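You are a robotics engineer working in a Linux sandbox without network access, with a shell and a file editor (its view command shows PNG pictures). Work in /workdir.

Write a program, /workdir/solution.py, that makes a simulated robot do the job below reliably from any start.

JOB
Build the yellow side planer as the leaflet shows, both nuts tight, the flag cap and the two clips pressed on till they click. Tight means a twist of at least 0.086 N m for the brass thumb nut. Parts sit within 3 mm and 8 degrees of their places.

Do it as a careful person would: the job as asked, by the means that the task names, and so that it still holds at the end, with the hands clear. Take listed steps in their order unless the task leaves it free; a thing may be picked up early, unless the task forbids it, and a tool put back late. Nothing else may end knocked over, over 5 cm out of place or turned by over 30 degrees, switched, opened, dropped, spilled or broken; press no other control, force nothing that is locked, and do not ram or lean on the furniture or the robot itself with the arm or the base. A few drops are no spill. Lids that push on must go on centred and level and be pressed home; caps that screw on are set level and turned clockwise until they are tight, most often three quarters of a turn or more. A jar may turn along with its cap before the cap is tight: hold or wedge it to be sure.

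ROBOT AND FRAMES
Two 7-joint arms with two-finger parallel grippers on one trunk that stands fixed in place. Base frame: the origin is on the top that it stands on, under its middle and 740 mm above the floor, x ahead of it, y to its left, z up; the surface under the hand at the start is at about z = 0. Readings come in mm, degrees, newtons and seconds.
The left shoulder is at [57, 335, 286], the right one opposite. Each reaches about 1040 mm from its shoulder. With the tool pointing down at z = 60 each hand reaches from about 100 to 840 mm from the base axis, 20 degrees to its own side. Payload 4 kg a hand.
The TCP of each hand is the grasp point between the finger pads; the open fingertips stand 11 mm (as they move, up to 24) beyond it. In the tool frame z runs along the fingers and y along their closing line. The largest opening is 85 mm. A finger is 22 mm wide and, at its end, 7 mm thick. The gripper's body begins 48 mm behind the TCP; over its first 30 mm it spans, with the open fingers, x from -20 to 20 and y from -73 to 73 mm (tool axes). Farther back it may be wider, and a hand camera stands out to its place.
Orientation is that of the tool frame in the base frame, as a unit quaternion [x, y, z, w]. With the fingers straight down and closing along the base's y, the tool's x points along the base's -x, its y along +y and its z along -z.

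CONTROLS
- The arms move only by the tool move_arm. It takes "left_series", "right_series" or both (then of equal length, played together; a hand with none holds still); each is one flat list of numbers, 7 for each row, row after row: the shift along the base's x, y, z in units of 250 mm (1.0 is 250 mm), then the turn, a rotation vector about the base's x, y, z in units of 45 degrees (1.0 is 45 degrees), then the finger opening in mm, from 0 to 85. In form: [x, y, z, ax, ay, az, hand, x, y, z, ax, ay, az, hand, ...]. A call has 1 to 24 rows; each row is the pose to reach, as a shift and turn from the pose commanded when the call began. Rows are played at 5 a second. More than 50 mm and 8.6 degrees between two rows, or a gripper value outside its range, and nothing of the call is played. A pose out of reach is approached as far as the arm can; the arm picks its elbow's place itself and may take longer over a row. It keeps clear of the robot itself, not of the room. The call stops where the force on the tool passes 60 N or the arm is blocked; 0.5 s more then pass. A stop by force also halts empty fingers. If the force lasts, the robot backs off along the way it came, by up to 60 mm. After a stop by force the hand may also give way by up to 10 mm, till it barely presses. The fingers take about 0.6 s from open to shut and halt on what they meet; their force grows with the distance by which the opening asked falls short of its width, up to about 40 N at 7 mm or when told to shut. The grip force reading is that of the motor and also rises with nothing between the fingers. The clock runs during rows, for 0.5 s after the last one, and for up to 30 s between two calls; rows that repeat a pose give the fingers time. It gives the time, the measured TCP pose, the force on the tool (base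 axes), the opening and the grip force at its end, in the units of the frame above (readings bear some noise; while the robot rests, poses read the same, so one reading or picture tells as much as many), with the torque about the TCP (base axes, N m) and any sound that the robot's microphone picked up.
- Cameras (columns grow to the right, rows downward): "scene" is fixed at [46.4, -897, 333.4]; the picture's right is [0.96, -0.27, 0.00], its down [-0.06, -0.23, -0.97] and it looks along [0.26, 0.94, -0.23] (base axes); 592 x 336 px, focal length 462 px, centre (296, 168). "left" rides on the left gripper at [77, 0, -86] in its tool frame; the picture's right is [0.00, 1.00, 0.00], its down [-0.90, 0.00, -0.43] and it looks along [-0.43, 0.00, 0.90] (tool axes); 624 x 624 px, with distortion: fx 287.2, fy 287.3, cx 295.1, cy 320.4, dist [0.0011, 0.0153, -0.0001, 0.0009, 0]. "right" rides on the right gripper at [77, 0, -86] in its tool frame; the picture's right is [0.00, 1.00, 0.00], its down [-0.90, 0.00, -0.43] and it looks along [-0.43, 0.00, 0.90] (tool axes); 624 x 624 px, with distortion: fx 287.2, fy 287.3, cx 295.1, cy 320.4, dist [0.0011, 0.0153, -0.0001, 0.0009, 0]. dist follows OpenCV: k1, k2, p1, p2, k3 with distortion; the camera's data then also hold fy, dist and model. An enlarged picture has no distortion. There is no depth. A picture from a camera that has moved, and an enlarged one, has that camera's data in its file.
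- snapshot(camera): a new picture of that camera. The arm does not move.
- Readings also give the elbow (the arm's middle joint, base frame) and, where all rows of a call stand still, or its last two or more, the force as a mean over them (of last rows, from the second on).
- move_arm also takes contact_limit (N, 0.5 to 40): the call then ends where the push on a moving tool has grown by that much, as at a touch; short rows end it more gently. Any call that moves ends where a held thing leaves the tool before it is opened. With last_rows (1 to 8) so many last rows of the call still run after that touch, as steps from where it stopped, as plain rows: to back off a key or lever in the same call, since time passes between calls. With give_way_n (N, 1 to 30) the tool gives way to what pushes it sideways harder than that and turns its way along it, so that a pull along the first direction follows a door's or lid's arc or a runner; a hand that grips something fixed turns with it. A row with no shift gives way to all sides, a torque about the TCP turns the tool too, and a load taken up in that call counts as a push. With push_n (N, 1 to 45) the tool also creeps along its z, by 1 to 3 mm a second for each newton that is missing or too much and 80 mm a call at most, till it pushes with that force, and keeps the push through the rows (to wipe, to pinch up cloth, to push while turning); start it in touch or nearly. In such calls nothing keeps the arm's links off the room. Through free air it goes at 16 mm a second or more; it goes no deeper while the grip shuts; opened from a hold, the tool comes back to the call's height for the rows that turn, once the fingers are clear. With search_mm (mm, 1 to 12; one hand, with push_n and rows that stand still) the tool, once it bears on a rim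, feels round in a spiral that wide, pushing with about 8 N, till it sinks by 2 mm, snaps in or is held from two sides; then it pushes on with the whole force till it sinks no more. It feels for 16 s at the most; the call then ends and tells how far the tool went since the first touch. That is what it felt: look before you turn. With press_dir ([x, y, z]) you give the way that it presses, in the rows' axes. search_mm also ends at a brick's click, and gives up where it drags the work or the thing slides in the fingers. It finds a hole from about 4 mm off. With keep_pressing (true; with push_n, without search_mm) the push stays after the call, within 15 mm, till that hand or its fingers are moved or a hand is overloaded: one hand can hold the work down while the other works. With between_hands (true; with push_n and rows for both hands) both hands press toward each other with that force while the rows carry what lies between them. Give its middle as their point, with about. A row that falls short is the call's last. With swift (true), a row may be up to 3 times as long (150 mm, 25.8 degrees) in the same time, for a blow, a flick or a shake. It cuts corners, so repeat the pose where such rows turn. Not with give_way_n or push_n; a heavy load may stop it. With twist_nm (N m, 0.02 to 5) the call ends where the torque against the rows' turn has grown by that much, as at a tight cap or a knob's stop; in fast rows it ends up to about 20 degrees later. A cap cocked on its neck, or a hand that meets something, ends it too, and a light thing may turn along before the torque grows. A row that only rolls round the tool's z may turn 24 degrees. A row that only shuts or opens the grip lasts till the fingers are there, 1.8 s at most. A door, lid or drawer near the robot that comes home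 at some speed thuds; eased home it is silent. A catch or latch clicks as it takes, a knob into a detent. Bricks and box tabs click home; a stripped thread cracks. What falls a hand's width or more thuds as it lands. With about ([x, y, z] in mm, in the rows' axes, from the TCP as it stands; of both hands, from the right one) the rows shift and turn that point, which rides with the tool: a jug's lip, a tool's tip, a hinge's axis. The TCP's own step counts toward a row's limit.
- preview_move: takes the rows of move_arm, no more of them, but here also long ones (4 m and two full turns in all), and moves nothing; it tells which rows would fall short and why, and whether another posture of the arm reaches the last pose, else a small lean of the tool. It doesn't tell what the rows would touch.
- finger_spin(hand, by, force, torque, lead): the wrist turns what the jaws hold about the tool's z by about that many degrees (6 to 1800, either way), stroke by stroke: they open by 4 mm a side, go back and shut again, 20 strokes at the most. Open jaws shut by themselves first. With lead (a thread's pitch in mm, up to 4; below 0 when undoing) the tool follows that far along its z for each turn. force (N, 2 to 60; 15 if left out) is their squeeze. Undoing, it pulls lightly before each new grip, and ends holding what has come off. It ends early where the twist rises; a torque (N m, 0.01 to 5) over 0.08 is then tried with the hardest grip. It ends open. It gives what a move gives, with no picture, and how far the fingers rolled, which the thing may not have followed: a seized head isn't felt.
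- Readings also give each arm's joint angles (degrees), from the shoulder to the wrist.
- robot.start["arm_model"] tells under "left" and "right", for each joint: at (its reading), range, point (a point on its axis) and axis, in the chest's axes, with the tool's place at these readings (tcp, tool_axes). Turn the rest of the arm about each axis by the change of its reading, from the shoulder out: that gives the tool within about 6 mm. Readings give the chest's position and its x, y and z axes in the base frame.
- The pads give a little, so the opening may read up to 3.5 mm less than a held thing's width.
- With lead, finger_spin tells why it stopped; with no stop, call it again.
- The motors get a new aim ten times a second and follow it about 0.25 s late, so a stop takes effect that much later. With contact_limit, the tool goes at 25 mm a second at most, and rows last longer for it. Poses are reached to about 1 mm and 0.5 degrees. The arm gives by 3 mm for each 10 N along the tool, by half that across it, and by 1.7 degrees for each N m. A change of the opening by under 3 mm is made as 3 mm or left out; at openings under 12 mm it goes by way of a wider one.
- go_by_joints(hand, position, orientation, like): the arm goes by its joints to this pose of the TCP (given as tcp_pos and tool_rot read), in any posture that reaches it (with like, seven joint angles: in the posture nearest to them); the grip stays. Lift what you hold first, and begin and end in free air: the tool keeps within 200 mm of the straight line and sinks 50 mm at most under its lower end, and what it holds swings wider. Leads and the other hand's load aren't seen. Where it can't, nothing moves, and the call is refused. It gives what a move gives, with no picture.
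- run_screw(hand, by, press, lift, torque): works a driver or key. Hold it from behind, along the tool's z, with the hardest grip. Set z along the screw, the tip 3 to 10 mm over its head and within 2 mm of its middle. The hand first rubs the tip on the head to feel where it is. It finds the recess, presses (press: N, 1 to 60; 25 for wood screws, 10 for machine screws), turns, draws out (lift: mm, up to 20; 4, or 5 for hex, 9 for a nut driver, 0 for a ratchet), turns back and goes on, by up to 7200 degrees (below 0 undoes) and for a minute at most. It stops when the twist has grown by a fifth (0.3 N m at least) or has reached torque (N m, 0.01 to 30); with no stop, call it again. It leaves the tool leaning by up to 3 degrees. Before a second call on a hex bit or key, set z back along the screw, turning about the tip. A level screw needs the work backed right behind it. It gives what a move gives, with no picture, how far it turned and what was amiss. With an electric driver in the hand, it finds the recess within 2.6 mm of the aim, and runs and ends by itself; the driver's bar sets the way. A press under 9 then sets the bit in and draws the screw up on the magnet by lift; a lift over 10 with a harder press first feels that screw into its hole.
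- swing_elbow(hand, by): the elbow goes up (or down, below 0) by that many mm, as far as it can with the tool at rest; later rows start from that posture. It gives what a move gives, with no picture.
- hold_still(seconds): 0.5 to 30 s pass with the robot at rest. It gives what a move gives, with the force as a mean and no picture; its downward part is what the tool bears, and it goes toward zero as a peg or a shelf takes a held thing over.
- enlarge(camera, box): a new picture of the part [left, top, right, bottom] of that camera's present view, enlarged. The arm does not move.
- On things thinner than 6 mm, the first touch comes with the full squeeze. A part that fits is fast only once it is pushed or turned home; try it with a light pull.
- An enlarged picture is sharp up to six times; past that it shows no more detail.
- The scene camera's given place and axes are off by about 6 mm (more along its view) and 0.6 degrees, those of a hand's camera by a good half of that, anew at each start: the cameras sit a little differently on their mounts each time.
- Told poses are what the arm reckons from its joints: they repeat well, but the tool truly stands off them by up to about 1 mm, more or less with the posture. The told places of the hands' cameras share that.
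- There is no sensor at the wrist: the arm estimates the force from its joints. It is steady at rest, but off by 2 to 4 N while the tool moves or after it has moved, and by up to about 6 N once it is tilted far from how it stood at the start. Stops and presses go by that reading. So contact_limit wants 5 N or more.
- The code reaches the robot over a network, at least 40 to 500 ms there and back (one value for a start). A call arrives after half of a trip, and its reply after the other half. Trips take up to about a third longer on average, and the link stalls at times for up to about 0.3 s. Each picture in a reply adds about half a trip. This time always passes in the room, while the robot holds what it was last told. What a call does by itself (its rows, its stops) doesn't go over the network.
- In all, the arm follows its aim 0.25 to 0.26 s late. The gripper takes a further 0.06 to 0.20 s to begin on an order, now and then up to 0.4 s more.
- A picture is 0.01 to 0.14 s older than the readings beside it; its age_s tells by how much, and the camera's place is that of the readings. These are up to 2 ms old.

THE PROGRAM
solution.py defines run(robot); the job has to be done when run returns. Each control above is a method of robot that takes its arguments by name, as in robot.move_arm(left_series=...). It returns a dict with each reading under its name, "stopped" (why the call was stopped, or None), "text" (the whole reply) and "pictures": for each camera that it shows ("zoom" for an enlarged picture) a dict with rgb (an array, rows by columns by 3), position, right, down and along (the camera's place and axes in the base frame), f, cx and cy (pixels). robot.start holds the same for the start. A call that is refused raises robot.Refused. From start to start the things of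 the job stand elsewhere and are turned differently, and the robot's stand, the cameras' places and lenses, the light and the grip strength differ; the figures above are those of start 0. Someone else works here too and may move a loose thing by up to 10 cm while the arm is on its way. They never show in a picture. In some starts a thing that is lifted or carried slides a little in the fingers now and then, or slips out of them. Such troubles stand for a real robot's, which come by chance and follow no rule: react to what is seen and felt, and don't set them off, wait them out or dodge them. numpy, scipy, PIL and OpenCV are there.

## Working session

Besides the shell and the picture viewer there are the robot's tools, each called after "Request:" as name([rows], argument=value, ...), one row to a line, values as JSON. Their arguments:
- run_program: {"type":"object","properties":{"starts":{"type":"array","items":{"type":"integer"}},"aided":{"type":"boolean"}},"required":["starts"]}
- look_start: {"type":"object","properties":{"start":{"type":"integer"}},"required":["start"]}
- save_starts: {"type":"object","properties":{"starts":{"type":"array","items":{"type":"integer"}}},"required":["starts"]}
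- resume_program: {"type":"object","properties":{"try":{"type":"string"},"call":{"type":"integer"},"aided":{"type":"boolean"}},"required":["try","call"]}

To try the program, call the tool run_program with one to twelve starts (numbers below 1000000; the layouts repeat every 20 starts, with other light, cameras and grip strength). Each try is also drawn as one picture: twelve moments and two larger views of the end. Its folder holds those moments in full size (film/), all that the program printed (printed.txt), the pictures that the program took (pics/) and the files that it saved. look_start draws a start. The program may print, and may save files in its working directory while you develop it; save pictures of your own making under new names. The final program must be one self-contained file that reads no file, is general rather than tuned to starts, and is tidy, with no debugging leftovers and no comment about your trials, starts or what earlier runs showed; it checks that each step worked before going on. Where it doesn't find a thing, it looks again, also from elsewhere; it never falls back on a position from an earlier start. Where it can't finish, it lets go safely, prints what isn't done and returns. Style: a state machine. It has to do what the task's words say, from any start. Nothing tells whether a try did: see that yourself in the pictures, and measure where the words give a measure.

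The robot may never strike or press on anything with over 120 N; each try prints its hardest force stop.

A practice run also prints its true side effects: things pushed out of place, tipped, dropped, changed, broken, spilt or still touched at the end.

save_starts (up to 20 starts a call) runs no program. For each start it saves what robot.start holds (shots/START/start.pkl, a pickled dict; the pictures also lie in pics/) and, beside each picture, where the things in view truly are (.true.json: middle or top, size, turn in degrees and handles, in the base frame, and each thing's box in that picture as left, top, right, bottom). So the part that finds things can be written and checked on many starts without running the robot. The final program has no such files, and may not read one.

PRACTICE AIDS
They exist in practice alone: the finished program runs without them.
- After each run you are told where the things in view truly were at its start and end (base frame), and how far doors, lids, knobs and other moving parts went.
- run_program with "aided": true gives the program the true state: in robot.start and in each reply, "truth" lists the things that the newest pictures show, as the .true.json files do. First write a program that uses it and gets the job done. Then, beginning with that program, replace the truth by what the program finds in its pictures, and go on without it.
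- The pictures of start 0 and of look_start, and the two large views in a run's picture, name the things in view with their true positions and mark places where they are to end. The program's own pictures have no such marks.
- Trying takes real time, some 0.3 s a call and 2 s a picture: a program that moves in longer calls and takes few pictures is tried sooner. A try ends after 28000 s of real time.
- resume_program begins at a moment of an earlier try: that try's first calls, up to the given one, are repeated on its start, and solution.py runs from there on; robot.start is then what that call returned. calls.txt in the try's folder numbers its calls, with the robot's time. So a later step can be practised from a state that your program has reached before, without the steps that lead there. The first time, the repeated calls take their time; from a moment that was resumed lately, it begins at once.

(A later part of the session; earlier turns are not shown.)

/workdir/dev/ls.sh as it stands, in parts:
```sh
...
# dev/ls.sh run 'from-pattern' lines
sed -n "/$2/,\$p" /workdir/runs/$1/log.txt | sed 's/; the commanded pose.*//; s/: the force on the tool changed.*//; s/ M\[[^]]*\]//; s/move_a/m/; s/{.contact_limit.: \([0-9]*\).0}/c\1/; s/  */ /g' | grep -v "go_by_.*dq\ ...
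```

```bash
cd /workdir && cat src/d_arm.py src/g_plan.py
```

```text
# ---------------------------------------------------------------- the arms

class Setback(Exception):
    """A move did not go as planned; the step has to be taken up anew."""


class Refusal(Setback):
    """The robot did not take a call."""


class Shortfall(Setback):
    """An arm did not reach as far as it was told to."""


class Chain:
    """An arm's kinematics."""

    SWIVELS = (0, -35, 35, -70, 70)

    def __init__(self, model, chest):
        self.limits = np.array(model["range"])
        self.axes, self.points = unit(model["axis"]), np.array(model["point"]) + chest
        self.home = pose(np.array(model["tool_axes"]).T, np.array(model["tcp"]) + chest)
        self.home, self.points, self.axes = self.forward(-np.array(model["at"]))
        self.signs = np.sign(self.axes.sum(axis=1))
        self.shoulder = np.r_[self.points[0, :2], self.points[1, 2]]
        self.wrist = apply(inv(self.home), self.points[5])

    def forward(self, joints):
        """The tool's pose, and a point on each joint's axis with its direction."""
        rot, at, points, axes = np.eye(3), np.zeros(3), np.empty((7, 3)), np.empty((7, 3))
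        for k, (point, axis) in enumerate(zip(self.points, self.axes)):
            points[k], axes[k] = rot @ point + at, rot @ axis
            rot = rot @ rotation(axis * joints[k])
            at = points[k] - rot @ point
        return pose(rot, at) @ self.home, points, axes

    def follow(self, joints, goal, rounds=2):
        """The joints after a short step to the goal, made with the least joint motion."""
        for _ in range(rounds):
            tool, points, axes = self.forward(joints)
            slope = np.r_[np.radians(np.cross(axes, tool[:3, 3] - points)).T, axes.T]
            joints = joints + slope.T @ np.linalg.solve(slope @ slope.T + 1e-4 * np.eye(6), step_between(tool, goal))
        return joints

    def spare(self, joints):
        return np.minimum(joints - self.limits[:, 0], self.limits[:, 1] - joints)

    def strain(self, joints):
        """Grows toward the joints' limits, and is infinite close to them."""
        spare = self.spare(joints)
        if spare.min() < 3.0:
            return np.inf
        return float(np.sum(np.clip(1 - spare / (30, 20, 30, 12, 40, 15, 25), 0, 1) ** 2)
                     + 0.3 * (joints[2] / 70) ** 2 + 0.3 * (joints[4] / 90) ** 2)

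    def postures(self, goal):
        """Rough joint angles that reach the goal with the elbow up, the easiest first."""
        upper, fore = np.diff(self.points[[1, 3, 5], 2])
        x, y, z = apply(goal, self.wrist) - self.shoulder
        bend = (x * x + y * y + z * z - upper ** 2 - fore ** 2) / (2 * upper * fore)
        found = []
        for swivel in np.radians(self.SWIVELS) if abs(bend) < 0.95 else ():
            out = fore * np.sqrt(1 - bend ** 2)
            if x * x + y * y <= (out * np.sin(swivel)) ** 2:
                continue
            ahead = np.sqrt(x * x + y * y - (out * np.sin(swivel)) ** 2)
            arm = np.degrees([np.arctan2(y, x) - np.arctan2(out * np.sin(swivel), ahead),
                              np.arctan2(ahead, z) - np.arctan2(out * np.cos(swivel), upper + fore * bend),
                              swivel, np.arccos(bend)])
            rest = functools.reduce(np.matmul, [rotation(axis * a) for axis, a in zip((EZ, EY, EZ, EY), arm)]).T
            rest = rest @ goal[:3, :3] @ self.home[:3, :3].T
            for s in (1, -1):
                wrist = np.degrees([np.arctan2(s * rest[1, 2], s * rest[0, 2]), s * np.arccos(np.clip(rest[2, 2], -1, 1)),
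                                    np.arctan2(s * rest[2, 1], -s * rest[2, 0])])
                joints = np.r_[arm, wrist] * self.signs
                found.append((self.strain(joints), joints))
        return sorted((entry for entry in found if entry[0] < np.inf), key=lambda entry: entry[0])

    def bones(self, joints):
        """Centres of balls that fill the arm: six for the upper arm, then the forearm, the wrist and the links' overhangs."""
        tool, points, _ = self.forward(joints)
        shoulder, elbow, wrist = points[[1, 3, 5]]
        return np.vstack([np.linspace(shoulder, elbow, 6), np.linspace(elbow, wrist, 6)[1:],
                          np.linspace(wrist, apply(tool, (0, 0, -170)), 4)[1:],
                          elbow + 25 * unit(elbow - shoulder), wrist + 35 * unit(wrist - elbow)])


def line(start, goal, step, turn_step):
    """Poses from the start (left out) to the goal."""
    change = step_between(start, goal)
    count = int(max(np.linalg.norm(change[:3]) / step, np.linalg.norm(change[3:]) / turn_step) + 0.999) or 1
    return [nudged(start, change * k / count) for k in range(1, count + 1)]


class Link:
    """The robot, its newest readings, and whether it has lately heard a part snap home."""

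    def __init__(self, robot):
        self.robot = robot
        self.readings = robot.start
        self.snapped = False

    def call(self, control, **arguments):
        try:
            reply = getattr(self.robot, control)(**arguments)
        except self.robot.Refused as refusal:
            raise Refusal(f"{control} was refused: {refusal}") from refusal
        if "left_tcp_pos" in reply:
            self.readings = reply
        self.snapped |= any(sound in str(reply.get("heard")) for sound in ("snap", "click"))
        return reply


class Arm:
    """One arm with its hand and camera. Poses are in the frame that both arms share."""

    PITCH = np.radians(25.5)
    NOMINAL_MOUNT = pose(np.c_[EY, (-np.cos(PITCH), 0, -np.sin(PITCH)), (-np.sin(PITCH), 0, np.cos(PITCH))], (77, 0, -86))

    def __init__(self, link, name):
        start = link.robot.start
        self.link = link
        self.name = name
        self.chain = Chain(start["arm_model"][name], np.array(start["chest position"]))
        self.lens = start["pictures"][name]
        self.mount = self.NOMINAL_MOUNT
        self.wood = USUAL_WOOD              # how its camera shows the board
        self.offset = np.zeros(3)           # from what this arm tells to the shared frame
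        self.aim = self.tool                # the pose last commanded
        self.opening = min(85.0, self.width)

    def reading(self, what):
        return np.array(self.link.readings[f"{self.name}_{what}"], float)

    @property
    def tool(self):
        return pose(Rotation.from_quat(self.reading("tool_rot")).as_matrix(), self.reading("tcp_pos") + self.offset)

    @property
    def joints(self):
        return self.reading("joint angles")

    @property
    def width(self):
        return float(self.reading("grip_width"))

    def play(self, poses, openings=None, **options):
        """Runs through the poses, one for each row. Returns the last reply; a stop ends the run."""
        openings = [self.opening] * len(poses) if openings is None else openings
        for first in range(0, len(poses), 24):
            chunk, widths = poses[first:first + 24], openings[first:first + 24]
            rows = [np.r_[step_between(self.aim, goal) / (250, 250, 250, 45, 45, 45), width] for goal, width in zip(chunk, widths)]
            reply = self.link.call("move_arm", **{f"{self.name}_series": np.ravel(rows).tolist()}, **options)
            self.aim, self.opening = chunk[-1], widths[-1]
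            if reply["stopped"] or options.keys() & {"push_n", "give_way_n"} or "out of reach" in reply["text"]:
                self.aim = self.tool
            if reply["stopped"]:
                break
        return reply

    def move(self, *goals, step=30.0):
        """Goes through the goals in straight lines, in free air."""
        poses = [self.aim]
        for goal in goals:
            poses += line(poses[-1], goal, step, 6.0)
        self.follow(poses[1:])

    def follow(self, poses):
        """Runs through the poses, in free air."""
        self.check(poses[-1], self.play(poses))

    def feel(self, goal, force, step=3.0):
        """Goes straight toward the goal till it meets that force. Tells whether it did."""
        start, change = self.aim, step_between(self.aim, goal)
        reply = self.play(line(start, goal, step, 2.0), contact_limit=force)
        if "on the row's line" in reply["text"]:
            self.aim = nudged(start, change * (step_between(start, self.tool)[:3] @ change[:3]) / (change[:3] @ change[:3]))
        return bool(reply["stopped"])

    def search(self):
        """Feels round, from a rim that a held part bears on, till the part sinks."""
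        if not self.play([self.aim], push_n=12, search_mm=4, press_dir=[0, 0, -1])["stopped"]:
            self.go_by_joints(self.tool, self.joints)       # takes the load off

    def stir(self, force):
        """Moves in a small level circle, bearing down a little, so that a held part slips off an edge."""
        start = self.aim
        self.play([shift(*point) @ start for point in np.vstack([ring(0, 0, -1, 1.6, 12), -EZ])], contact_limit=force)
        self.play([start])

    def set_opening(self, opening):
        self.play([self.aim], [float(np.clip(opening, 0, 85))])

    def go_by_joints(self, goal, joints):
        """Goes to the goal in that posture. Where that is refused it goes by halves, and may end close by."""
        share = 1.0
        for _ in range(14):
            between = self.joints + share * (joints - self.joints)
            tool = goal if share == 1 else self.chain.forward(between)[0]
            try:
                reply = self.link.call("go_by_joints", hand=self.name, position=(tool[:3, 3] - self.offset).tolist(),
                                       orientation=Rotation.from_matrix(tool[:3, :3]).as_quat().tolist(), like=between.tolist())
            except Refusal:
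                if np.abs(joints - self.joints).max() < 12:
                    return
                share /= 2
                continue
            self.aim = tool
            self.check(tool, reply)
            if share == 1:
                return
            share = 1.0
        raise Setback(f"the {self.name} arm finds no way")

    def check(self, goal, reply):
        miss = step_between(self.tool, goal)
        if reply["stopped"]:
            self.aim = self.tool
            raise Setback(f"the {self.name} arm was stopped: {reply['stopped']}")
        if np.linalg.norm(miss[:3]) > 6 or np.linalg.norm(miss[3:]) > 3:
            self.aim = self.tool
            raise Shortfall(f"the {self.name} arm fell short")

    def look(self, points=None, border=6.0):
        """A view that takes in the points with a border (mm), or all that the camera sees."""
        size = self.lens["rgb"].shape[0]
        middle, half = np.full(2, size / 2), size / 2
        if points is not None:
            pixels, depth = View(self.lens, self.tool @ self.mount).project(points)
            low, high = np.clip([pixels.min(axis=0), pixels.max(axis=0)], 0, size)
            half = np.clip((high - low).max() / 2 + border * self.lens["f"] / np.median(depth), size / 12, size / 2)
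            middle = np.clip((low + high) / 2, half, size - half)
        window = [int(round(v)) for v in np.r_[middle - half, middle + half]]
        picture = self.link.call("enlarge", camera=self.name, box=window)["pictures"]["zoom"]
        u, _, vt = np.linalg.svd(np.c_[picture["right"], picture["down"], picture["along"]])
        tool = pose(u @ vt @ self.NOMINAL_MOUNT[:3, :3].T, self.tool[:3, 3])
        return View(picture, tool @ self.mount, [(hand_shape(round(self.width, 1)), tool)], tool, self.wood)


# ---------------------------------------------------------------- planning a pick and its place

LOOK_HEIGHT = 110.0         # how far the arm has to be free to rise over a grip
TRAVEL_HEIGHT = 215.0       # of an empty hand
LIFT = 25.0                 # how far a part is lifted before it is looked at
HOVER = 15.0                # how far above its first touch a part arrives
STROKE = 30.0               # how far the hand rolls to either side as it turns a nut
WALLS = (730.0, 570.0)      # x and y that the arms stay short of
BONE = 48.0                 # the arms' radius
MAST = np.r_[[(0, 0, 25, 58), (35, 0, 100, 45), (-35, 0, 100, 50)], np.linspace((-5, 0, 120, 32), (-190, 0, 760, 32), 17)]
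OWN_COLUMN = np.array([(0, 0, z, 49) for z in range(0, 201, 25)] + [(0, 0, 245, 60), (0, 0, 285, 66)], float)
OTHER_COLUMN = np.array([(0, 0, z, 56) for z in range(0, 201, 25)] + [(0, 0, 245, 72), (0, 0, 285, 82)], float)


@dataclass(eq=False)
class Goal:
    """Where a part is to be set."""
    pose: np.ndarray
    step: Step = None           # None for a stopover
    cost: float = 0.0
    landing: np.ndarray = None  # where it comes to rest

    def __post_init__(self):
        self.landing = self.pose if self.landing is None else self.landing

    @property
    def engages(self):
        return self.step.kind.engages if self.step else 0.0

    @property
    def stroke(self):
        return STROKE if self.step and self.step.way == "screw" else 0.0

    def suits(self, grip):
        """Whether a part in that grip can be set here, for all that the tool's lean tells."""
        place = self.pose @ grip.tool
        centred = not self.stroke or np.hypot(*grip.tool[:2, 3]) < 2
        return centred and lean(place) <= (self.step.kind.steepest if self.step else 55) and abs(place[2, 1]) < 0.05


@dataclass(eq=False)
class Plan:
    arm: Arm
    thing: Thing
    grip: Grip
    goal: Goal
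    opening: float              # of the fingers as they come down
    joints: np.ndarray          # at the grip
    cost: float


def lean(tool):
    return float(np.degrees(np.arccos(np.clip(-tool[2, 2], -1, 1))))


def rights(rest, thing):
    """Whether the thing would be more upright in that rest."""
    return rest[2, 2] > thing.pose[2, 2] + 0.5


def looking_down(x, y, z, yaw=0.0):
    return shift(x, y, z) @ turn(EZ, yaw) @ UPSIDE_DOWN


def parked(arm):
    """Joint angles that keep an arm high and out of the other one's way."""
    return arm.chain.signs * (20 if arm.chain.shoulder[1] > 0 else -50, -8, 0, 75, 0, 100, 0)


class Planner:
    """Finds grips and ways. With slack it keeps smaller margins: a part never sits in the fingers quite as planned."""

    def __init__(self, world, arms, slack=0):
        self.world = world
        self.arms = arms
        self.slack = slack
        self.balls = {}             # for each arm, the rest of the robot
        for arm, other in (arms, arms[::-1]):
            columns = [column + np.r_[a.chain.shoulder[:2], 0, 0] for a, column in ((arm, OWN_COLUMN), (other, OTHER_COLUMN))]
            bones = other.chain.bones(parked(other))
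            hand = apply(other.chain.forward(parked(other))[0], [(0, 0, -110), (0, 0, -30)])
            self.balls[arm] = np.vstack([MAST, *columns, np.c_[bones, np.full(len(bones), BONE)], np.c_[hand, (105, 80)]])

    def leeway(self, arm, joints):
        """By how much the arm and its hand keep farther from the robot and the walls than they have to."""
        bones, balls = arm.chain.bones(joints), self.balls[arm]
< truncated lines 329-358 >
...an rise straight up, to the height at which it travels."""
        pillars = self.world.pillars()
        for higher in line(tool, raised(tool, TRAVEL_HEIGHT - tool[2, 3]), 20, 5) if tool[2, 3] < TRAVEL_HEIGHT - 5 else ():
            next_joints = self.glide(arm, joints, [higher], pillars)
            if next_joints is None:
                break
            tool, joints = higher, next_joints
        return tool, joints

    def passable(self, arm, joints, end):
        """Whether an arm with an empty hand can go straight from some joint angles to others."""
        pillars = self.world.pillars()
        return all(self.fits(arm, between, pillars) and hand_room(pillars, raised(arm.chain.forward(between)[0], -15), 60) >= 0
                   for between in np.linspace(joints, end, int(np.abs(end - joints).max() / 6) + 3)[1:-1])

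    def route(self, arm, joints, start, goal, pillars, load):
        """A low way up from the start, across, and down to the goal: its poses and the last joints, or None."""
        points = np.vstack([hand_probes(30)[0][::5], load])
        needs = np.full(len(points), 12.0)
        for height in max(start[2, 3], goal[2, 3]) + np.arange(0, 180, 20):
            first, last = (raised(T, height - T[2, 3]) for T in (start, goal))
            if min(spare_room(pillars, apply(T, points), needs) for T in (first, last)) < 0:
                continue
            up = line(start, first, 25, 5)
            lifted = self.glide(arm, joints, up, pillars)
            if lifted is None:
                return None
            ends = sorted(arm.chain.postures(last), key=lambda entry: entry[0] + np.linalg.norm(entry[1] - lifted) / 60)
            ways = [self.sweep(arm.chain, lifted, end, first, last) for _, end in ends[:2]] + [line(first, last, 25, 5)]
            too_low = False
            for across in ways:
                if any(spare_room(pillars, apply(T, points), needs) < 0 for T in across):
                    too_low = True
                    continue
                rest = across + line(last, goal, 25, 5)
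                arrived = self.glide(arm, lifted, rest, pillars)
                if arrived is not None:
                    return up + rest, arrived
            if not too_low:
                return None
        return None

    @staticmethod
    def sweep(chain, joints, end, first, last):
        """Level poses from first to last, near the way that the joints would take the tool."""
        count = int(np.abs(end - joints).max() / 3) + 1
        poses = [chain.forward(joints + (end - joints) * k / count)[0] for k in range(count + 1)]
        slips = step_between(poses[0], first), step_between(poses[-1], last)
        kept = [first]
        for k, T in enumerate(poses[1:], 1):
            T = nudged(T, slips[0] * (1 - k / count) + slips[1] * k / count)
            T[2, 3] = last[2, 3]
            if k == count or np.linalg.norm(step_between(kept[-1], T) / (25, 25, 25, 5, 5, 5)) > 0.55:
                kept += line(kept[-1], T, 30, 6)
        return kept[1:]

    def pick_cost(self, thing, grip):
        """What speaks against taking the thing so, and the opening to come down with."""
        tool = thing.pose @ grip.taking
        others = self.world.pillars(without=thing)
        shut = hand_room(others, tool, grip.width)
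        best = (np.inf, 0.0)
        for gap in (6.0, 4.0, 9.0, 2.5, 12.0) if shut >= 0 else ():
            opening = grip.width + 2 * gap
            spare = min(shut + 2, hand_room(others, tool, opening) + 1, hand_room(thing.pillars, tool, opening) + 1.5)
            if spare >= 2 - self.slack:
                best = min(best, (max(0.0, 4.5 - spare) * 0.3 + abs(gap - 6) * 0.05, opening))
            if best[0] < 0.2:
                break
        return best

    def place_cost(self, thing, grip, goal):
        """What speaks against setting the thing down so, and how far above the goal it has to be let go."""
        others = self.world.pillars(without=thing)
        for early in np.arange(0, (thing.kind.drops if goal.step else 5) + 0.5):
            tool = raised(goal.pose @ grip.tool, early)
            spare = min(hand_room(others, tool @ turn(EZ, roll), grip.width + gap)
                        for gap in (0, 8) for roll in np.arange(-goal.stroke, goal.stroke + 1, 15))
            if spare >= 0:
                return 0.2 * early + 0.1 * max(0.0, 2 - spare), early
        return (2.0, early) if spare >= -0.8 * self.slack else (np.inf, 0.0)

    def carriage(self, arm, joints, start, thing, grip, goal):
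        """The poses that carry a held thing from the start to over its goal, or None if it could not be set there."""
        place, pillars = goal.pose @ grip.tool, self.world.pillars(without=thing)
        hover = raised(place, goal.engages + HOVER)
        way = self.route(arm, joints, start, hover, pillars, apply(inv(grip.tool), thing.kind.shape.skin(6.0)))
        end = way and self.glide(arm, way[1], line(hover, place, 25, 5), pillars)
        return way[0] if end is not None and abs(end[6]) + goal.stroke < 168 + 4 * self.slack else None

    def pushing(self, arm, kind, seat):
        """An upright pose in which the shut fingers touch the top of a seated part, and the joints for it."""
        pillars, yaw = self.world.pillars(), yaw_of(arm.aim @ UPSIDE_DOWN)
        for by in (0, 30, -30, 60, -60, 90, -90, 135, -135, 180):
            tool = looking_down(*apply(seat, (0, 0, kind.shape.top + fingertip(0))), yaw + by)
            for joints in self.postures(arm, tool, pillars) if hand_room(pillars, tool, 0) >= 0 else ():
                if self.glide(arm, joints, line(tool, raised(tool, LOOK_HEIGHT), 25, 5), pillars) is not None:
                    return tool, joints
        raise Setback(f"the {arm.name} arm does not reach over the {kind.name}")

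    def seats(self, step):
        return [Goal(self.world.seat(step) @ turn(EZ, 360 * k / step.kind.symmetry), step) for k in range(step.kind.symmetry)]

    def free_spots(self, thing, count=3):
        """Places on the board with much room around them, for the thing to be set down and taken anew."""
        pillars = [p for p in self.world.pillars(without=thing) if p.high[2] > BOARD_TOP + 2]
        grid = apply(self.world.board, [(x, y, 3) for x in range(-75, 136, 15) for y in range(-315, 316, 15)])
        room = np.min([p.gap(grid) for p in pillars], axis=0)
        size = thing.kind.shape.size / 2
        bases = cdist(grid[:, :2], [arm.chain.shoulder[:2] for arm in self.arms]).min(axis=1)
        worth = np.minimum(room - size, 55) - np.abs(bases - 400) / 6
        spots = []
        for k in np.argsort(-worth):
            if len(spots) < count and room[k] > size + 8 and all(np.linalg.norm(grid[k] - s) > 80 for s in spots):
                spots.append(grid[k])
        return spots

    def stopovers(self, thing, rests):
        """Goals at which the thing lies on a free spot in one of those rests, or tips into one that is more upright than it is."""
        def laid(T):
            T = T @ shift(*-thing.kind.shape.middle)
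            return raised(T, BOARD_TOP - thing.kind.shape.lowest(T))

        goals = []
        for (rank, spot), (order, rest) in itertools.product(enumerate(self.free_spots(thing)), enumerate(rests)):
            tips = thing.kind.tips[:None if rest is UPRIGHT else 2] if rights(rest, thing) else (0,)
            for tip, yaw in itertools.product(tips, range(0, 360, 30)):
                T = shift(*spot) @ turn(EZ, yaw) @ rest
                goals.append(Goal(laid(T @ turn(EY, tip)), cost=0.3 * rank + 0.5 * order + tip / 40, landing=laid(T)))
        return goals

    def goals_for(self, plan, grip):
        """The goals to try for a thing that is held so: the planned one, like ones, then any stopover."""
        thing, planned = plan.thing, plan.goal
        like = self.seats(planned.step) if planned.step else []
        like.sort(key=lambda goal: -goal.pose[:3, 0] @ planned.pose[:3, 0])
        aside = self.stopovers(thing, thing.kind.rests) + [Goal(thing.pose)]
        aside.sort(key=lambda goal: goal.cost + np.linalg.norm(step_between(planned.pose, goal.pose)[3:]) / 30)
        for goal in [planned] + like[1:] + aside:
            if lean(goal.pose @ grip.tool) < 68 and self.place_cost(thing, grip, goal)[0] < np.inf:
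                yield goal

    def choose(self, things, step, barred):
        """The plan for one of some like things. One that has fallen on the hull goes first."""
        hull = self.world.hull.pillars[0]
        fallen = [thing for thing in things if hull.gap(thing.middle[None] * (1, 1, 0))[0] < 0]
        for group in (fallen, things):
            direct = [Search(self, thing, self.seats(step), barred).run() for thing in group] if len(group) > 1 else []
            plan = min(filter(None, direct), key=lambda plan: plan.cost, default=None)
            plan = plan or next(filter(None, (self.plan(thing, step, barred) for thing in group)), None)
            if plan:
                return plan
        return None

    def plan(self, thing, step, barred):
        """How to take the thing to its seat or else to a stopover: one from which it gets there, or one that brings it nearer to that."""
        kind, seats = thing.kind, self.seats(step)

        def righted(thing):
            return self.stopovers(thing, [rest for rest in kind.rests if rights(rest, thing)])

        def leads_to(goals_of, dearest=6.0):
            @functools.cache
            def accepts(goal):
                moved = Thing(kind, goal.landing)
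                with self.world.supposing(thing, moved):
                    return Search(self, moved, goals_of(moved), dearest=dearest).run() is not None
            return accepts

        def stopover(goals, accepts=None):
            return Search(self, thing, goals, barred, False, accepts).run() or Search(self, thing, goals, barred, True, accepts).run()

        direct = Search(self, thing, seats, barred).run()
        if direct and direct.cost < 5:
            return direct
        onward = self.stopovers(thing, [rest for rest in kind.rests if kind.symmetry != ROUND or rest is UPRIGHT])
        if direct:      # an awkward one gives way to two much easier ones
            easier = leads_to(lambda _: seats, direct.cost - 3)
            return Search(self, thing, onward, barred, False, easier, direct.cost - 1.5).run() or direct
        alike = self.stopovers(thing, [rest for rest in kind.rests if abs(rest[2, 2] - thing.pose[2, 2]) <= 0.5])
        return (stopover(onward, leads_to(lambda _: seats)) or stopover(righted(thing))
                or righted(thing) and stopover(alike, leads_to(righted)) or stopover(alike))


class Search:
    """Finds the cheapest way to take a thing and set it at one of some goals. The dear checks come last.

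    `barred` lists arms with tool poses at which a pick has failed.
    """

    def __init__(self, planner, thing, goals, barred=(), cramped=False, accepts=None, dearest=14.0):
        self.planner, self.thing, self.goals, self.barred = planner, thing, goals, barred
        self.cramped, self.accepts, self.dearest = cramped, accepts, dearest
        self.pillars = planner.world.pillars(without=thing)
        self.queue, self.order = [], itertools.count()
        self.known, self.failures = {}, collections.Counter()

    def push(self, cost, stage, *arguments):
        if cost < self.dearest:
            heapq.heappush(self.queue, (cost, next(self.order), stage, arguments))

    def recall(self, what, tool, find):
        key = what, np.round(tool[:3] * (50, 50, 50, 2)).astype(int).tobytes()
            self.known[key] = find()

    def strain(self, arm, tool):
        return self.recall(arm, tool, lambda: min([entry[0] for entry in arm.chain.postures(tool)], default=np.inf))

    def run(self):
        for grip in self.thing.kind.grips(self.thing.pose, self.cramped) if self.goals else ():
            pick = self.thing.pose @ grip.taking
            if any(goal.suits(grip) for goal in self.goals[::1 if len(self.goals) < 30 else 12]):
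                for arm in self.planner.arms:
                    self.push(grip.cost + (lean(pick) / 35) ** 2 + 4 * abs(pick[2, 1]), self.reach_pick, arm, grip, pick)
        while self.queue and self.failures.total() < 200:
            cost, _, stage, arguments = heapq.heappop(self.queue)
            plan = stage(cost, *arguments)
            if plan:
                return plan
        return None

    def reach_pick(self, cost, arm, grip, pick):
        if not any(arm is other and np.linalg.norm(step_between(pick, T)) < 12 for other, T in self.barred):
            far = max(0.0, np.linalg.norm(pick[:2, 3] - arm.chain.shoulder[:2]) - 480) / 200
            self.push(cost + self.strain(arm, pick) + far, self.clear_pick, arm, grip, pick)

    def clear_pick(self, cost, arm, grip, pick):
        extra, opening = self.recall("pick", pick, lambda: self.planner.pick_cost(self.thing, grip))
        self.push(cost + extra, self.stand_at_pick, arm, grip, pick, opening)

    def stand_at_pick(self, cost, arm, grip, pick, opening):
        up = line(pick, raised(pick, LOOK_HEIGHT), 25, 5)
        ways = ((joints, self.planner.glide(arm, joints, up, self.pillars)) for joints in self.planner.postures(arm, pick, self.pillars))
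        for rank, (joints, risen) in enumerate(itertools.islice((way for way in ways if way[1] is not None), 2)):
            tight = max(0.0, 20 - min(self.planner.leeway(arm, joints), self.planner.leeway(arm, risen))) / 8
            for goal in self.goals:
                if goal.suits(grip):
                    turned = np.linalg.norm(step_between(self.thing.pose, goal.pose)[3:])
                    extra = 0.5 * rank + tight + goal.cost + (lean(goal.pose @ grip.tool) / 50) ** 2 + turned / 400
                    self.push(cost + extra, self.clear_place, Plan(arm, self.thing, grip, goal, opening, joints, cost))

    def clear_place(self, cost, plan):
        place = plan.goal.pose @ plan.grip.tool
        if self.strain(plan.arm, place) < np.inf:
            extra = self.recall("place", place, lambda: self.planner.place_cost(self.thing, plan.grip, plan.goal)[0])
            self.push(cost + self.strain(plan.arm, place) + extra, self.confirm, plan)

    def confirm(self, cost, plan):
        arm, grip, goal = plan.arm, plan.grip, plan.goal
        marks = (arm, grip), (arm, goal, round(yaw_of(goal.pose @ grip.tool @ UPSIDE_DOWN) / 30))
        if max(self.failures[mark] for mark in marks) >= 3 or self.accepts and not self.accepts(goal):
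            return None
        pick = self.thing.pose @ grip.taking
        joints = arm.chain.follow(plan.joints, raised(pick, LIFT), 3)
        if self.planner.carriage(arm, joints, raised(pick, LIFT), self.thing, grip, goal) is None:
            self.failures.update(marks)
            return None
        plan.cost = cost
        return plan
```

```bash
cd /workdir && sed -n 80,118p src/g_plan.py; sed -n 800,912p runs/033_start132/log.txt | sed 's/; the commanded pose.*//; s/ M\[[^]]*\]//; s/move_a/m/; s/  */ /g' | cut -c1-330
```

```text
        for arm, other in (arms, arms[::-1]):
            columns = [column + np.r_[a.chain.shoulder[:2], 0, 0] for a, column in ((arm, OWN_COLUMN), (other, OTHER_COLUMN))]
            bones = other.chain.bones(parked(other))
            hand = apply(other.chain.forward(parked(other))[0], [(0, 0, -110), (0, 0, -30)])
            self.balls[arm] = np.vstack([MAST, *columns, np.c_[bones, np.full(len(bones), BONE)], np.c_[hand, (105, 80)]])

    def leeway(self, arm, joints):
        """By how much the arm and its hand keep farther from the robot and the walls than they have to."""
        bones, balls = arm.chain.bones(joints), self.balls[arm]
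        hand = apply(arm.chain.forward(joints)[0], hand_probes(40)[0][::12])
        with_upper_arm = np.r_[balls, np.c_[bones[:5], np.full(5, BONE)]]
        return min((cdist(bones[3:], balls[:, :3]) - balls[:, 3]).min() - BONE - 10,
                   (cdist(hand, with_upper_arm[:, :3]) - with_upper_arm[:, 3]).min() - 10,
                   (WALLS - bones[:, :2]).min() - BONE, (WALLS - hand[:, :2]).min())

    def fits(self, arm, joints, pillars):
        """Whether the arm keeps clear of the robot and the room."""
        bones, give = arm.chain.bones(joints)[3:], 6 * self.slack
        return self.leeway(arm, joints) > -give and spare_room(pillars, bones, np.full(len(bones), BONE + 10 - give)) >= 0

    def postures(self, arm, tool, pillars):
        """The joints, the easiest first, with which the arm reaches a pose and fits there."""
        for _, rough in arm.chain.postures(tool):
            joints = arm.chain.follow(rough, tool, 4)
            if arm.chain.strain(joints) < np.inf and self.fits(arm, joints, pillars):
                yield joints

    def glide(self, arm, joints, poses, pillars):
        """The joints after rows through the poses, or None if the arm would not get through."""
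        for k, goal in enumerate(poses):
            before, joints = joints, arm.chain.follow(joints, goal)
            if np.abs(joints - before).max() > 22 + 4 * self.slack or arm.chain.spare(joints).min() < 3.5 - 2 * self.slack:
                return None
            if (len(poses) - 1 - k) % 2 == 0 and not self.fits(arm, joints, pillars):
                return None
        return joints

    def above(self, arm, joints, tool):
        """The pose and joints to which the arm can rise straight up, to the height at which it travels."""
 #583 t1542 m2 l p[295.1 12.7 116.5] F[-0.3 -1.5 2.7] w15.2 g38.5 
[RELEASE #583 t1542]
 #584 t1543 m1 l p[294.8 13.7 115.3] F[ 0. -0.9 -0.2] w24.4 g0.1 
 #585 t1544 m3 l p[294.9 13.9 159.9] F[-1. 0.5 0.1] w24.4 g0.0 
 base#586 d[ 0.1 0.1 -1.1 -0.1 0.1 0. ] s0.97/0.97 n171
 seat#587 red clip d[ 0.3 -0.5 -0. 1.4 -0.2 -0.2] s0.94/0.94 n191
[CHOOSE #587 t1544]
== blue clip[ 142.5 -378. 7.8] up[-1. 0. -0.] r c7.6 lean 37/37 w42/54 g4.2 VIA [390.1 106.5 25.9] up[-1. 0. 0.] skew 7s
[APPROACH #587 t1544]
 #588 t1552 m2 l p[294.8 14.4 216.9] F[-1.4 -1.3 -0.8] w24.4 g0.0 
 #589 t1557 go_by_ l p[342.6 431.4 526.1] F[ 0.8 -0.9 0.6] w24.4 g0.1 dq[ 2.9 0.1 2.4 -0.5 0.3 0.6 -0.3] 
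 #590 t1566 go_by_ r p[ 147. -382.4 216.6] F[-0.3 -1. -1.4] w38.0 g0.1 dq[-0.8 -0.3 -1.1 -0.3 0.1 0.4 -0.5] 
 #591 t1568 m6 r p[ 146.1 -382.6 85.2] F[-1.2 -0.4 -0.8] w54.0 g0.1 
 confirm#592 blue clip[ 142.2 -378.4 7.8] up[-1. 0. -0.] s0.90 f0.90 v1.00 w2.17 d[-0.1 -0.6 0. 0. -0. 0.5]
[GRASP #592 t1568]
 #593 t1569 m1 r p[ 146.5 -383.1 75.3] F[-1.2 0.1 -1. ] w54.0 g0.2 
 #594 t1572 m9 r {'contact_limit': 10.0} p[ 146.2 -383.1 30. ] F[-0.5 0.4 -0.3] w54.0 g0.0 
 feel#594 free d[-0.3 0.3 -0.3 0.1 0.3 -0. ] F[-0.5 0.4 -0.3]
 #595 t1573 m1 r p[ 146.2 -383.2 29.9] F[-0.3 0.5 0.2] w43.9 g38.8 
 #596 t1574 m4 r p[ 144. -381.3 57.2] F[-3.1 1. -0.6] w23.7 g0.1 
[CARRY #596 t1574]
CARRY: the blue clip has slipped out of the fingers
[RECOVER #596 t1574]
 #597 t1576 m1 r p[ 146.1 -383.6 55.1] F[-1.3 -1.1 -1. ] w50.1 g0.0 
[SURVEY #597 t1576]
 #598 t1577 m4 r p[ 146.1 -384.2 214.9] F[-1.1 -0.8 -2.2] w50.1 g0.0 
 #599 t1585 go_by_ r p[ 253.8 -559.1 526. ] F[-0.7 0.4 -1.7] w50.1 g0.1 dq[ 3.5 -0.2 2.7 -0.3 0.5 0.2 -0.6] 
 #600 t1593 go_by_ l p[285.1 150. 395.8] F[-1.8 2.5 0. ] w24.4 g0.1 dq[-7.1 0.1 -6.6 -0.5 -0.4 0.2 0.7] 
 #601 t1594 m2 l p[285. 149.8 395.7] F[-1.7 2.5 0. ] w84.8 g0.1 
 base#602 d[ 0.3 -0.9 0.2 0.1 -0. 0.1] s0.87/0.87 n399
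 #604 t1603 go_by_ l p[342.8 431.5 525.7] F[-1. -0.6 -0.5] w84.8 g0.1 dq[ 1. 0.2 0.8 -0.6 0.1 0.5 0. ] 
 #605 t1612 go_by_ r p[ 284.9 -279.9 395.9] F[-0.6 1.2 -1.5] w50.1 g0.1 dq[-0.9 0.1 -0.6 -0.4 -0.2 0.2 0.4] 
 #606 t1613 m2 r p[ 285. -279.8 395.9] F[-0.6 0.9 -1.6] w84.8 g0.0 
 id#608 blue clip[ 125. -364.4 7.5] up[-0. 1. -0.] s0.85 f0.94 v1.00 w2.13 0.8s
 surveyed; missing {} clutter 1
[CHOOSE #608 t1613]
== NO PLAN blue clip 36s
== blue clip[ 125. -364.4 7.5] up[-0. 1. -0.] r c9.9 lean 45/45 w42/47 g3.0 VIA [382.5 114.2 25.9] up[0. 1. 0.] 33s
[APPROACH #608 t1613]
 #609 t1650 go_by_ r p[ 130.4 -369.3 217.5] F[-0.6 -0.4 -1.4] w84.8 g0.1 dq[ 0.1 -0.6 0.3 -0.2 -0.2 0.5 0.8] 
 #610 t1652 m6 r p[ 131.2 -368.7 81.9] F[ 1.7 -3.1 1. ] w47.2 g0.7 
 confirm#611 blue clip[ 124.7 -364.7 7.5] up[-0. 1. -0.] s0.93 f0.94 v1.00 w2.30 d[-0.2 -0.5 0. -0.2 -0.2 0.5]
[GRASP #611 t1652]
 #612 t1654 m1 r p[ 130.5 -369.5 72.4] F[ 0.8 -2.1 0.1] w47.2 g0.7 
 #613 t1655 m9 r {'contact_limit': 10.0} p[ 131.1 -369.5 67.8] F[-0.5 -0.5 -1.2] w46.8 g0.2 stopped in row 3 (right hand): the force on the tool changed by as much as was asked
 feel#613 hit d[ 0.8 -0.3 40. 0.2 0.1 -0.1] F[-0.5 -0.5 -1.2]
GRASP: the fingers met something on their way down to the blue clip
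[RECOVER #613 t1655]
[SURVEY #613 t1655]
 #614 t1656 m4 r p[ 130. -368.6 216.6] F[-1.1 -0.3 -1.5] w46.8 g0.0 
 #615 t1665 go_by_ r p[ 253.9 -559.7 525.6] F[-0.8 0.6 -1. ] w46.8 g0.1 dq[-1.5 0.2 -1. -0.6 -0.3 0.4 0.3] 
 #616 t1673 go_by_ l p[284.8 150.1 396. ] F[-0.8 -0.1 0.2] w84.8 g0.1 dq[-2.1 0.1 -2. -0.5 -0.2 0.4 0.2] 
 base#617 d[ 0.2 -0.6 -0.1 0.1 -0. 0.1] s0.87/0.87 n396
 #619 t1682 go_by_ l p[343.4 431.3 526.1] F[-1.8 0. -0.1] w84.8 g0.2 dq[ 3.7 0.3 2.8 -0.7 0.5 0.6 -0.6] 
 #620 t1690 go_by_ r p[ 285. -280.5 395.7] F[-0.7 -0.4 -0.1] w46.8 g0.0 dq[-1.1 0.1 -0.9 -0.3 -0. 0.2 0.4] 
 #621 t1692 m2 r p[ 285. -280.5 395.7] F[-0.9 -0.5 0. ] w84.8 g0.1 
 id#623 blue clip[ 124.8 -364.4 7.5] up[ 0. 1. -0.] s0.86 f0.95 v1.00 w2.12 0.8s
 surveyed; missing {} clutter 1
[CHOOSE #623 t1692]
== NO PLAN blue clip 40s
== blue clip[ 124.8 -364.4 7.5] up[ 0. 1. -0.] r c11.2 lean 37/37 w42/60 g4.2 VIA [390.1 106.5 25.9] up[0. 1. 0.] skew 47s
[APPROACH #623 t1692]
 #625 t1726 go_by_ r p[ 236.8 -372.2 270.7] F[ 0.7 0.1 -1.4] w84.8 g0.1 dq[15.2 -0.7 15.5 0.2 -0.2 0.2 0.6] 
 #627 t1729 go_by_ r p[ 176.1 -391.5 220.6] F[ 0.1 -0.4 -0.3] w84.8 g0.0 dq[-1. -0.2 -1.3 -0.2 0.1 0.3 -0.3] 
 #629 t1730 go_by_ r p[ 148.4 -384.6 206.1] F[-1.1 -0.4 0. ] w84.8 g0.1 dq[ 0.7 -0.4 0.9 -0.3 -0.3 0.4 0.5] 
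 #631 t1732 go_by_ r p[ 136.8 -378.2 202.1] F[ 0.1 -0.2 -0.9] w84.8 g0.1 dq[-0.2 -0.6 0.3 -0.2 -0.3 0.3 0.8] 
 #633 t1733 m5 r p[ 127.2 -370.1 84.7] F[-1.1 0.9 -0.6] w60.1 g0.1 
 confirm#634 blue clip[ 124.4 -364.8 7.5] up[ 0. 1. -0.] s0.94 f0.25 v1.00 w1.00 UNSURE d[-0.3 -0.5 -0. 0. -0. 0.5]
APPROACH: the blue clip is not where it was seen
[RECOVER #634 t1733]
[SURVEY #634 t1733]
 #635 t1736 m4 r p[ 128.1 -370.7 142.9] F[-0.7 -0.6 -0.8] w60.1 g0.1 right hand out of reach, approached as far as the arm can: row 2 (row 2: the arm would meet the robot's body; short by 8.0 mm and 0.0 degrees)
 #636 t1746 go_by_ r p[ 254.3 -559.6 526. ] F[-0.1 0.5 -1.3] w60.1 g0.0 dq[-2.7 0.4 -2. -0.8 -0.5 0.6 0.4] 
 #637 t1753 go_by_ l p[284.7 150.1 396.2] F[-0.3 0.4 -0.3] w84.8 g0.1 dq[-7.2 0.1 -6.9 -0.5 -0.3 0.3 0.3] 
 base#638 d[ 0.1 -0.6 0.1 0.1 -0. 0.1] s0.88/0.88 n395
 #640 t1762 go_by_ l p[342.6 430.8 525.4] F[-0.3 0.2 -0.6] w84.8 g0.1 dq[ 0.6 0.2 0.3 -0.5 0.2 0.5 0. ] 
 #641 t1770 go_by_ r p[ 284.5 -279.9 395.8] F[-0.4 -0.3 0.1] w60.1 g0.0 dq[-1.2 0. -1.2 -0.3 -0. 0.2 0. ] 
 #642 t1772 m2 r p[ 284.6 -279.8 395.8] F[-0.5 0. 0.2] w84.8 g0.1 
 id#644 blue clip[ 124.8 -364.1 7.5] up[ 0. 1. -0.] s0.86 f0.95 v1.00 w2.15 0.9s
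 #645 t1781 go_by_ r p[ 254.2 -559.3 525.2] F[ 0.6 0.2 -0.6] w84.8 g0.0 dq[ 4.6 -0.1 3.3 -0.2 0.9 0.2 -0.7] 
 #646 t1790 go_by_ l p[399.8 329.7 396.3] F[0.1 0.2 0.2] w84.8 g0.0 dq[-0.6 0.4 -1.6 -0.4 0.7 0.5 -0.9] 
 #648 t1800 go_by_ l p[343. 431.5 526.1] F[-1.1 -1.8 1.5] w84.8 g0.0 dq[-0.9 0.3 -0.4 -0.8 -0.4 0.7 0.3] 
 #649 t1808 go_by_ r p[ 400.1 -450. 396. ] F[-0.6 0.1 -1.2] w84.8 g0.0 dq[-0.9 -0.1 -1.2 -0.3 0.2 0.2 -0.2] 
 id#651 blue clip[ 130.6 -359.7 7.6] up[-1. 0.1 -0. ] s0.27 f0.64 v0.26 w1.10 UNSURE 1.1s
 #652 t1818 go_by_ r p[ 254.2 -559.4 525.6] F[-1.3 0.6 -1.1] w84.8 g0.0 dq[ 2.6 0.1 2.2 -0.5 0.2 0.5 -0.4] 
 #653 t1826 go_by_ l p[369.7 -0.2 251.3] F[-0.3 2.5 0.4] w84.8 g0.2 dq[-3. 0.1 -4.4 -0.4 1.8 0.3 -1.5] 
 #655 t1833 go_by_ l p[342.6 430.9 526. ] F[-1.6 -0.6 -1.3] w84.8 g0.2 dq[ 0.5 0. 0.4 -0.5 0. 0.4 0.1] 
 #656 t1842 go_by_ r p[ 370.1 -150.2 251.7] F[-0.6 0.4 0. ] w84.8 g0.1 dq[-4. -0.1 -4.6 -0.2 0.8 0.2 -0.8] 
 #658 t1850 go_by_ r p[ 253.8 -559.6 526.1] F[-0.4 1.6 -1.2] w84.8 g0.1 dq[ 2.8 0. 2.2 -0.4 0.4 0.3 -0.7] 
 #659 t1858 go_by_ l p[330.3 59.8 351.6] F[-0.3 1.6 0.4] w84.8 g0.1 dq[-2.5 0.1 -3. -0.5 0.5 0.3 -0.7] 
 #661 t1865 go_by_ l p[342.9 431.1 526.1] F[-0.7 -1.2 -0.5] w84.8 g0.1 dq[ 3.1 0.1 2.3 -0.5 0.4 0.4 -0.7] 
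 #662 t1872 go_by_ r p[ 330.3 -189.7 351.4] F[-0.2 -0.2 -0.4] w84.8 g0.0 dq[-12.8 0.2 -12.5 -0.5 -0.2 0.1 0.3] 
 id#664 blue clip[ 125.2 -362.7 7.5] up[ 0. 1. -0.] s0.72 f0.93 v1.00 w1.97 0.8s
 #665 t1880 go_by_ r p[ 254. -559.8 526. ] F[ 0.2 1.1 -0.5] w84.8 g0.1 dq[ 3.4 -0.1 2.7 -0.4 0.5 0.2 -0.8] 
 #666 t1885 go_by_ l p[330.4 330.2 302.4] F[-0.3 -0.4 1.6] w84.8 g0.1 dq[-0.8 -0.1 -0.8 -0.4 -0. 0.4 0.1] 
 #668 t1890 go_by_ l p[343.1 431.5 526.2] F[-2.3 0.4 -0.3] w84.8 g0.1 dq[ 4.3 0.1 3.5 -0.5 0.5 0.5 -0.5] 
 #669 t1896 go_by_ r p[ 329.6 -419.5 301.8] F[ 0.3 1. -1.7] w84.8 g0.2 dq[-4.9 -0.1 -4.6 -0.2 -0.4 0.3 0.3] 
 id#671 blue clip[ 124. -364.1 7.5] up[-0. 1. -0.] s0.88 f0.92 v1.00 w2.11 0.7s
 surveyed; missing {} clutter 1
[CHOOSE #671 t1896]
== NO PLAN blue clip 39s
== blue clip[ 124.8 -364.1 7.5] up[ 0. 1. -0.] r c12.3 lean 47/45 w42/54 g4.2 VIA [382.5 114.2 25.9] up[0. 1. 0.] skew 39s
[APPROACH #671 t1896]
 #672 t1931 go_by_ r p[ 126.6 -373. 216.9] F[-1.2 0.3 -0.8] w84.8 g0.1 dq[-0.4 -0.1 -0.3 -0.1 -0.1 0.4 0.1] 
 #673 t1932 m6 r p[ 127. -376.4 212.7] F[-1.3 -5.4 4.1] w54.9 g2.4 right hand out of reach, approached as far as the arm can: row 1 (row 1: the arm would meet the robot's body; short by 21.0 mm and 0.0 degrees)
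APPROACH: the right arm fell short
[RECOVER #673 t1932]
[SURVEY #673 t1932]
 #674 t1934 go_by_ r p[ 128.2 -376.5 213.2] F[-1.1 -0.1 1.2] w54.0 g0.2 dq[-51.4 36.5 -56. 53. 3.1 -21.1 163.7] stops so far: 1 | stopped (right hand): the arm was blocked (hand on the robot's body)
SURVEY: the right arm was stopped: stopped (right hand): the arm was blocked (hand on the robot's body)
[RECOVER #674 t1934]
[SURVEY #674 t1934]
 #675 t1943 go_by_ r p[ 253.7 -559.2 526.4] F[-1.1 0.3 -0.4] w54.0 g0.1 dq[-0.9 0.1 -0.7 -0.6 -0.1 0.5 0.1] stops so far: 1
```

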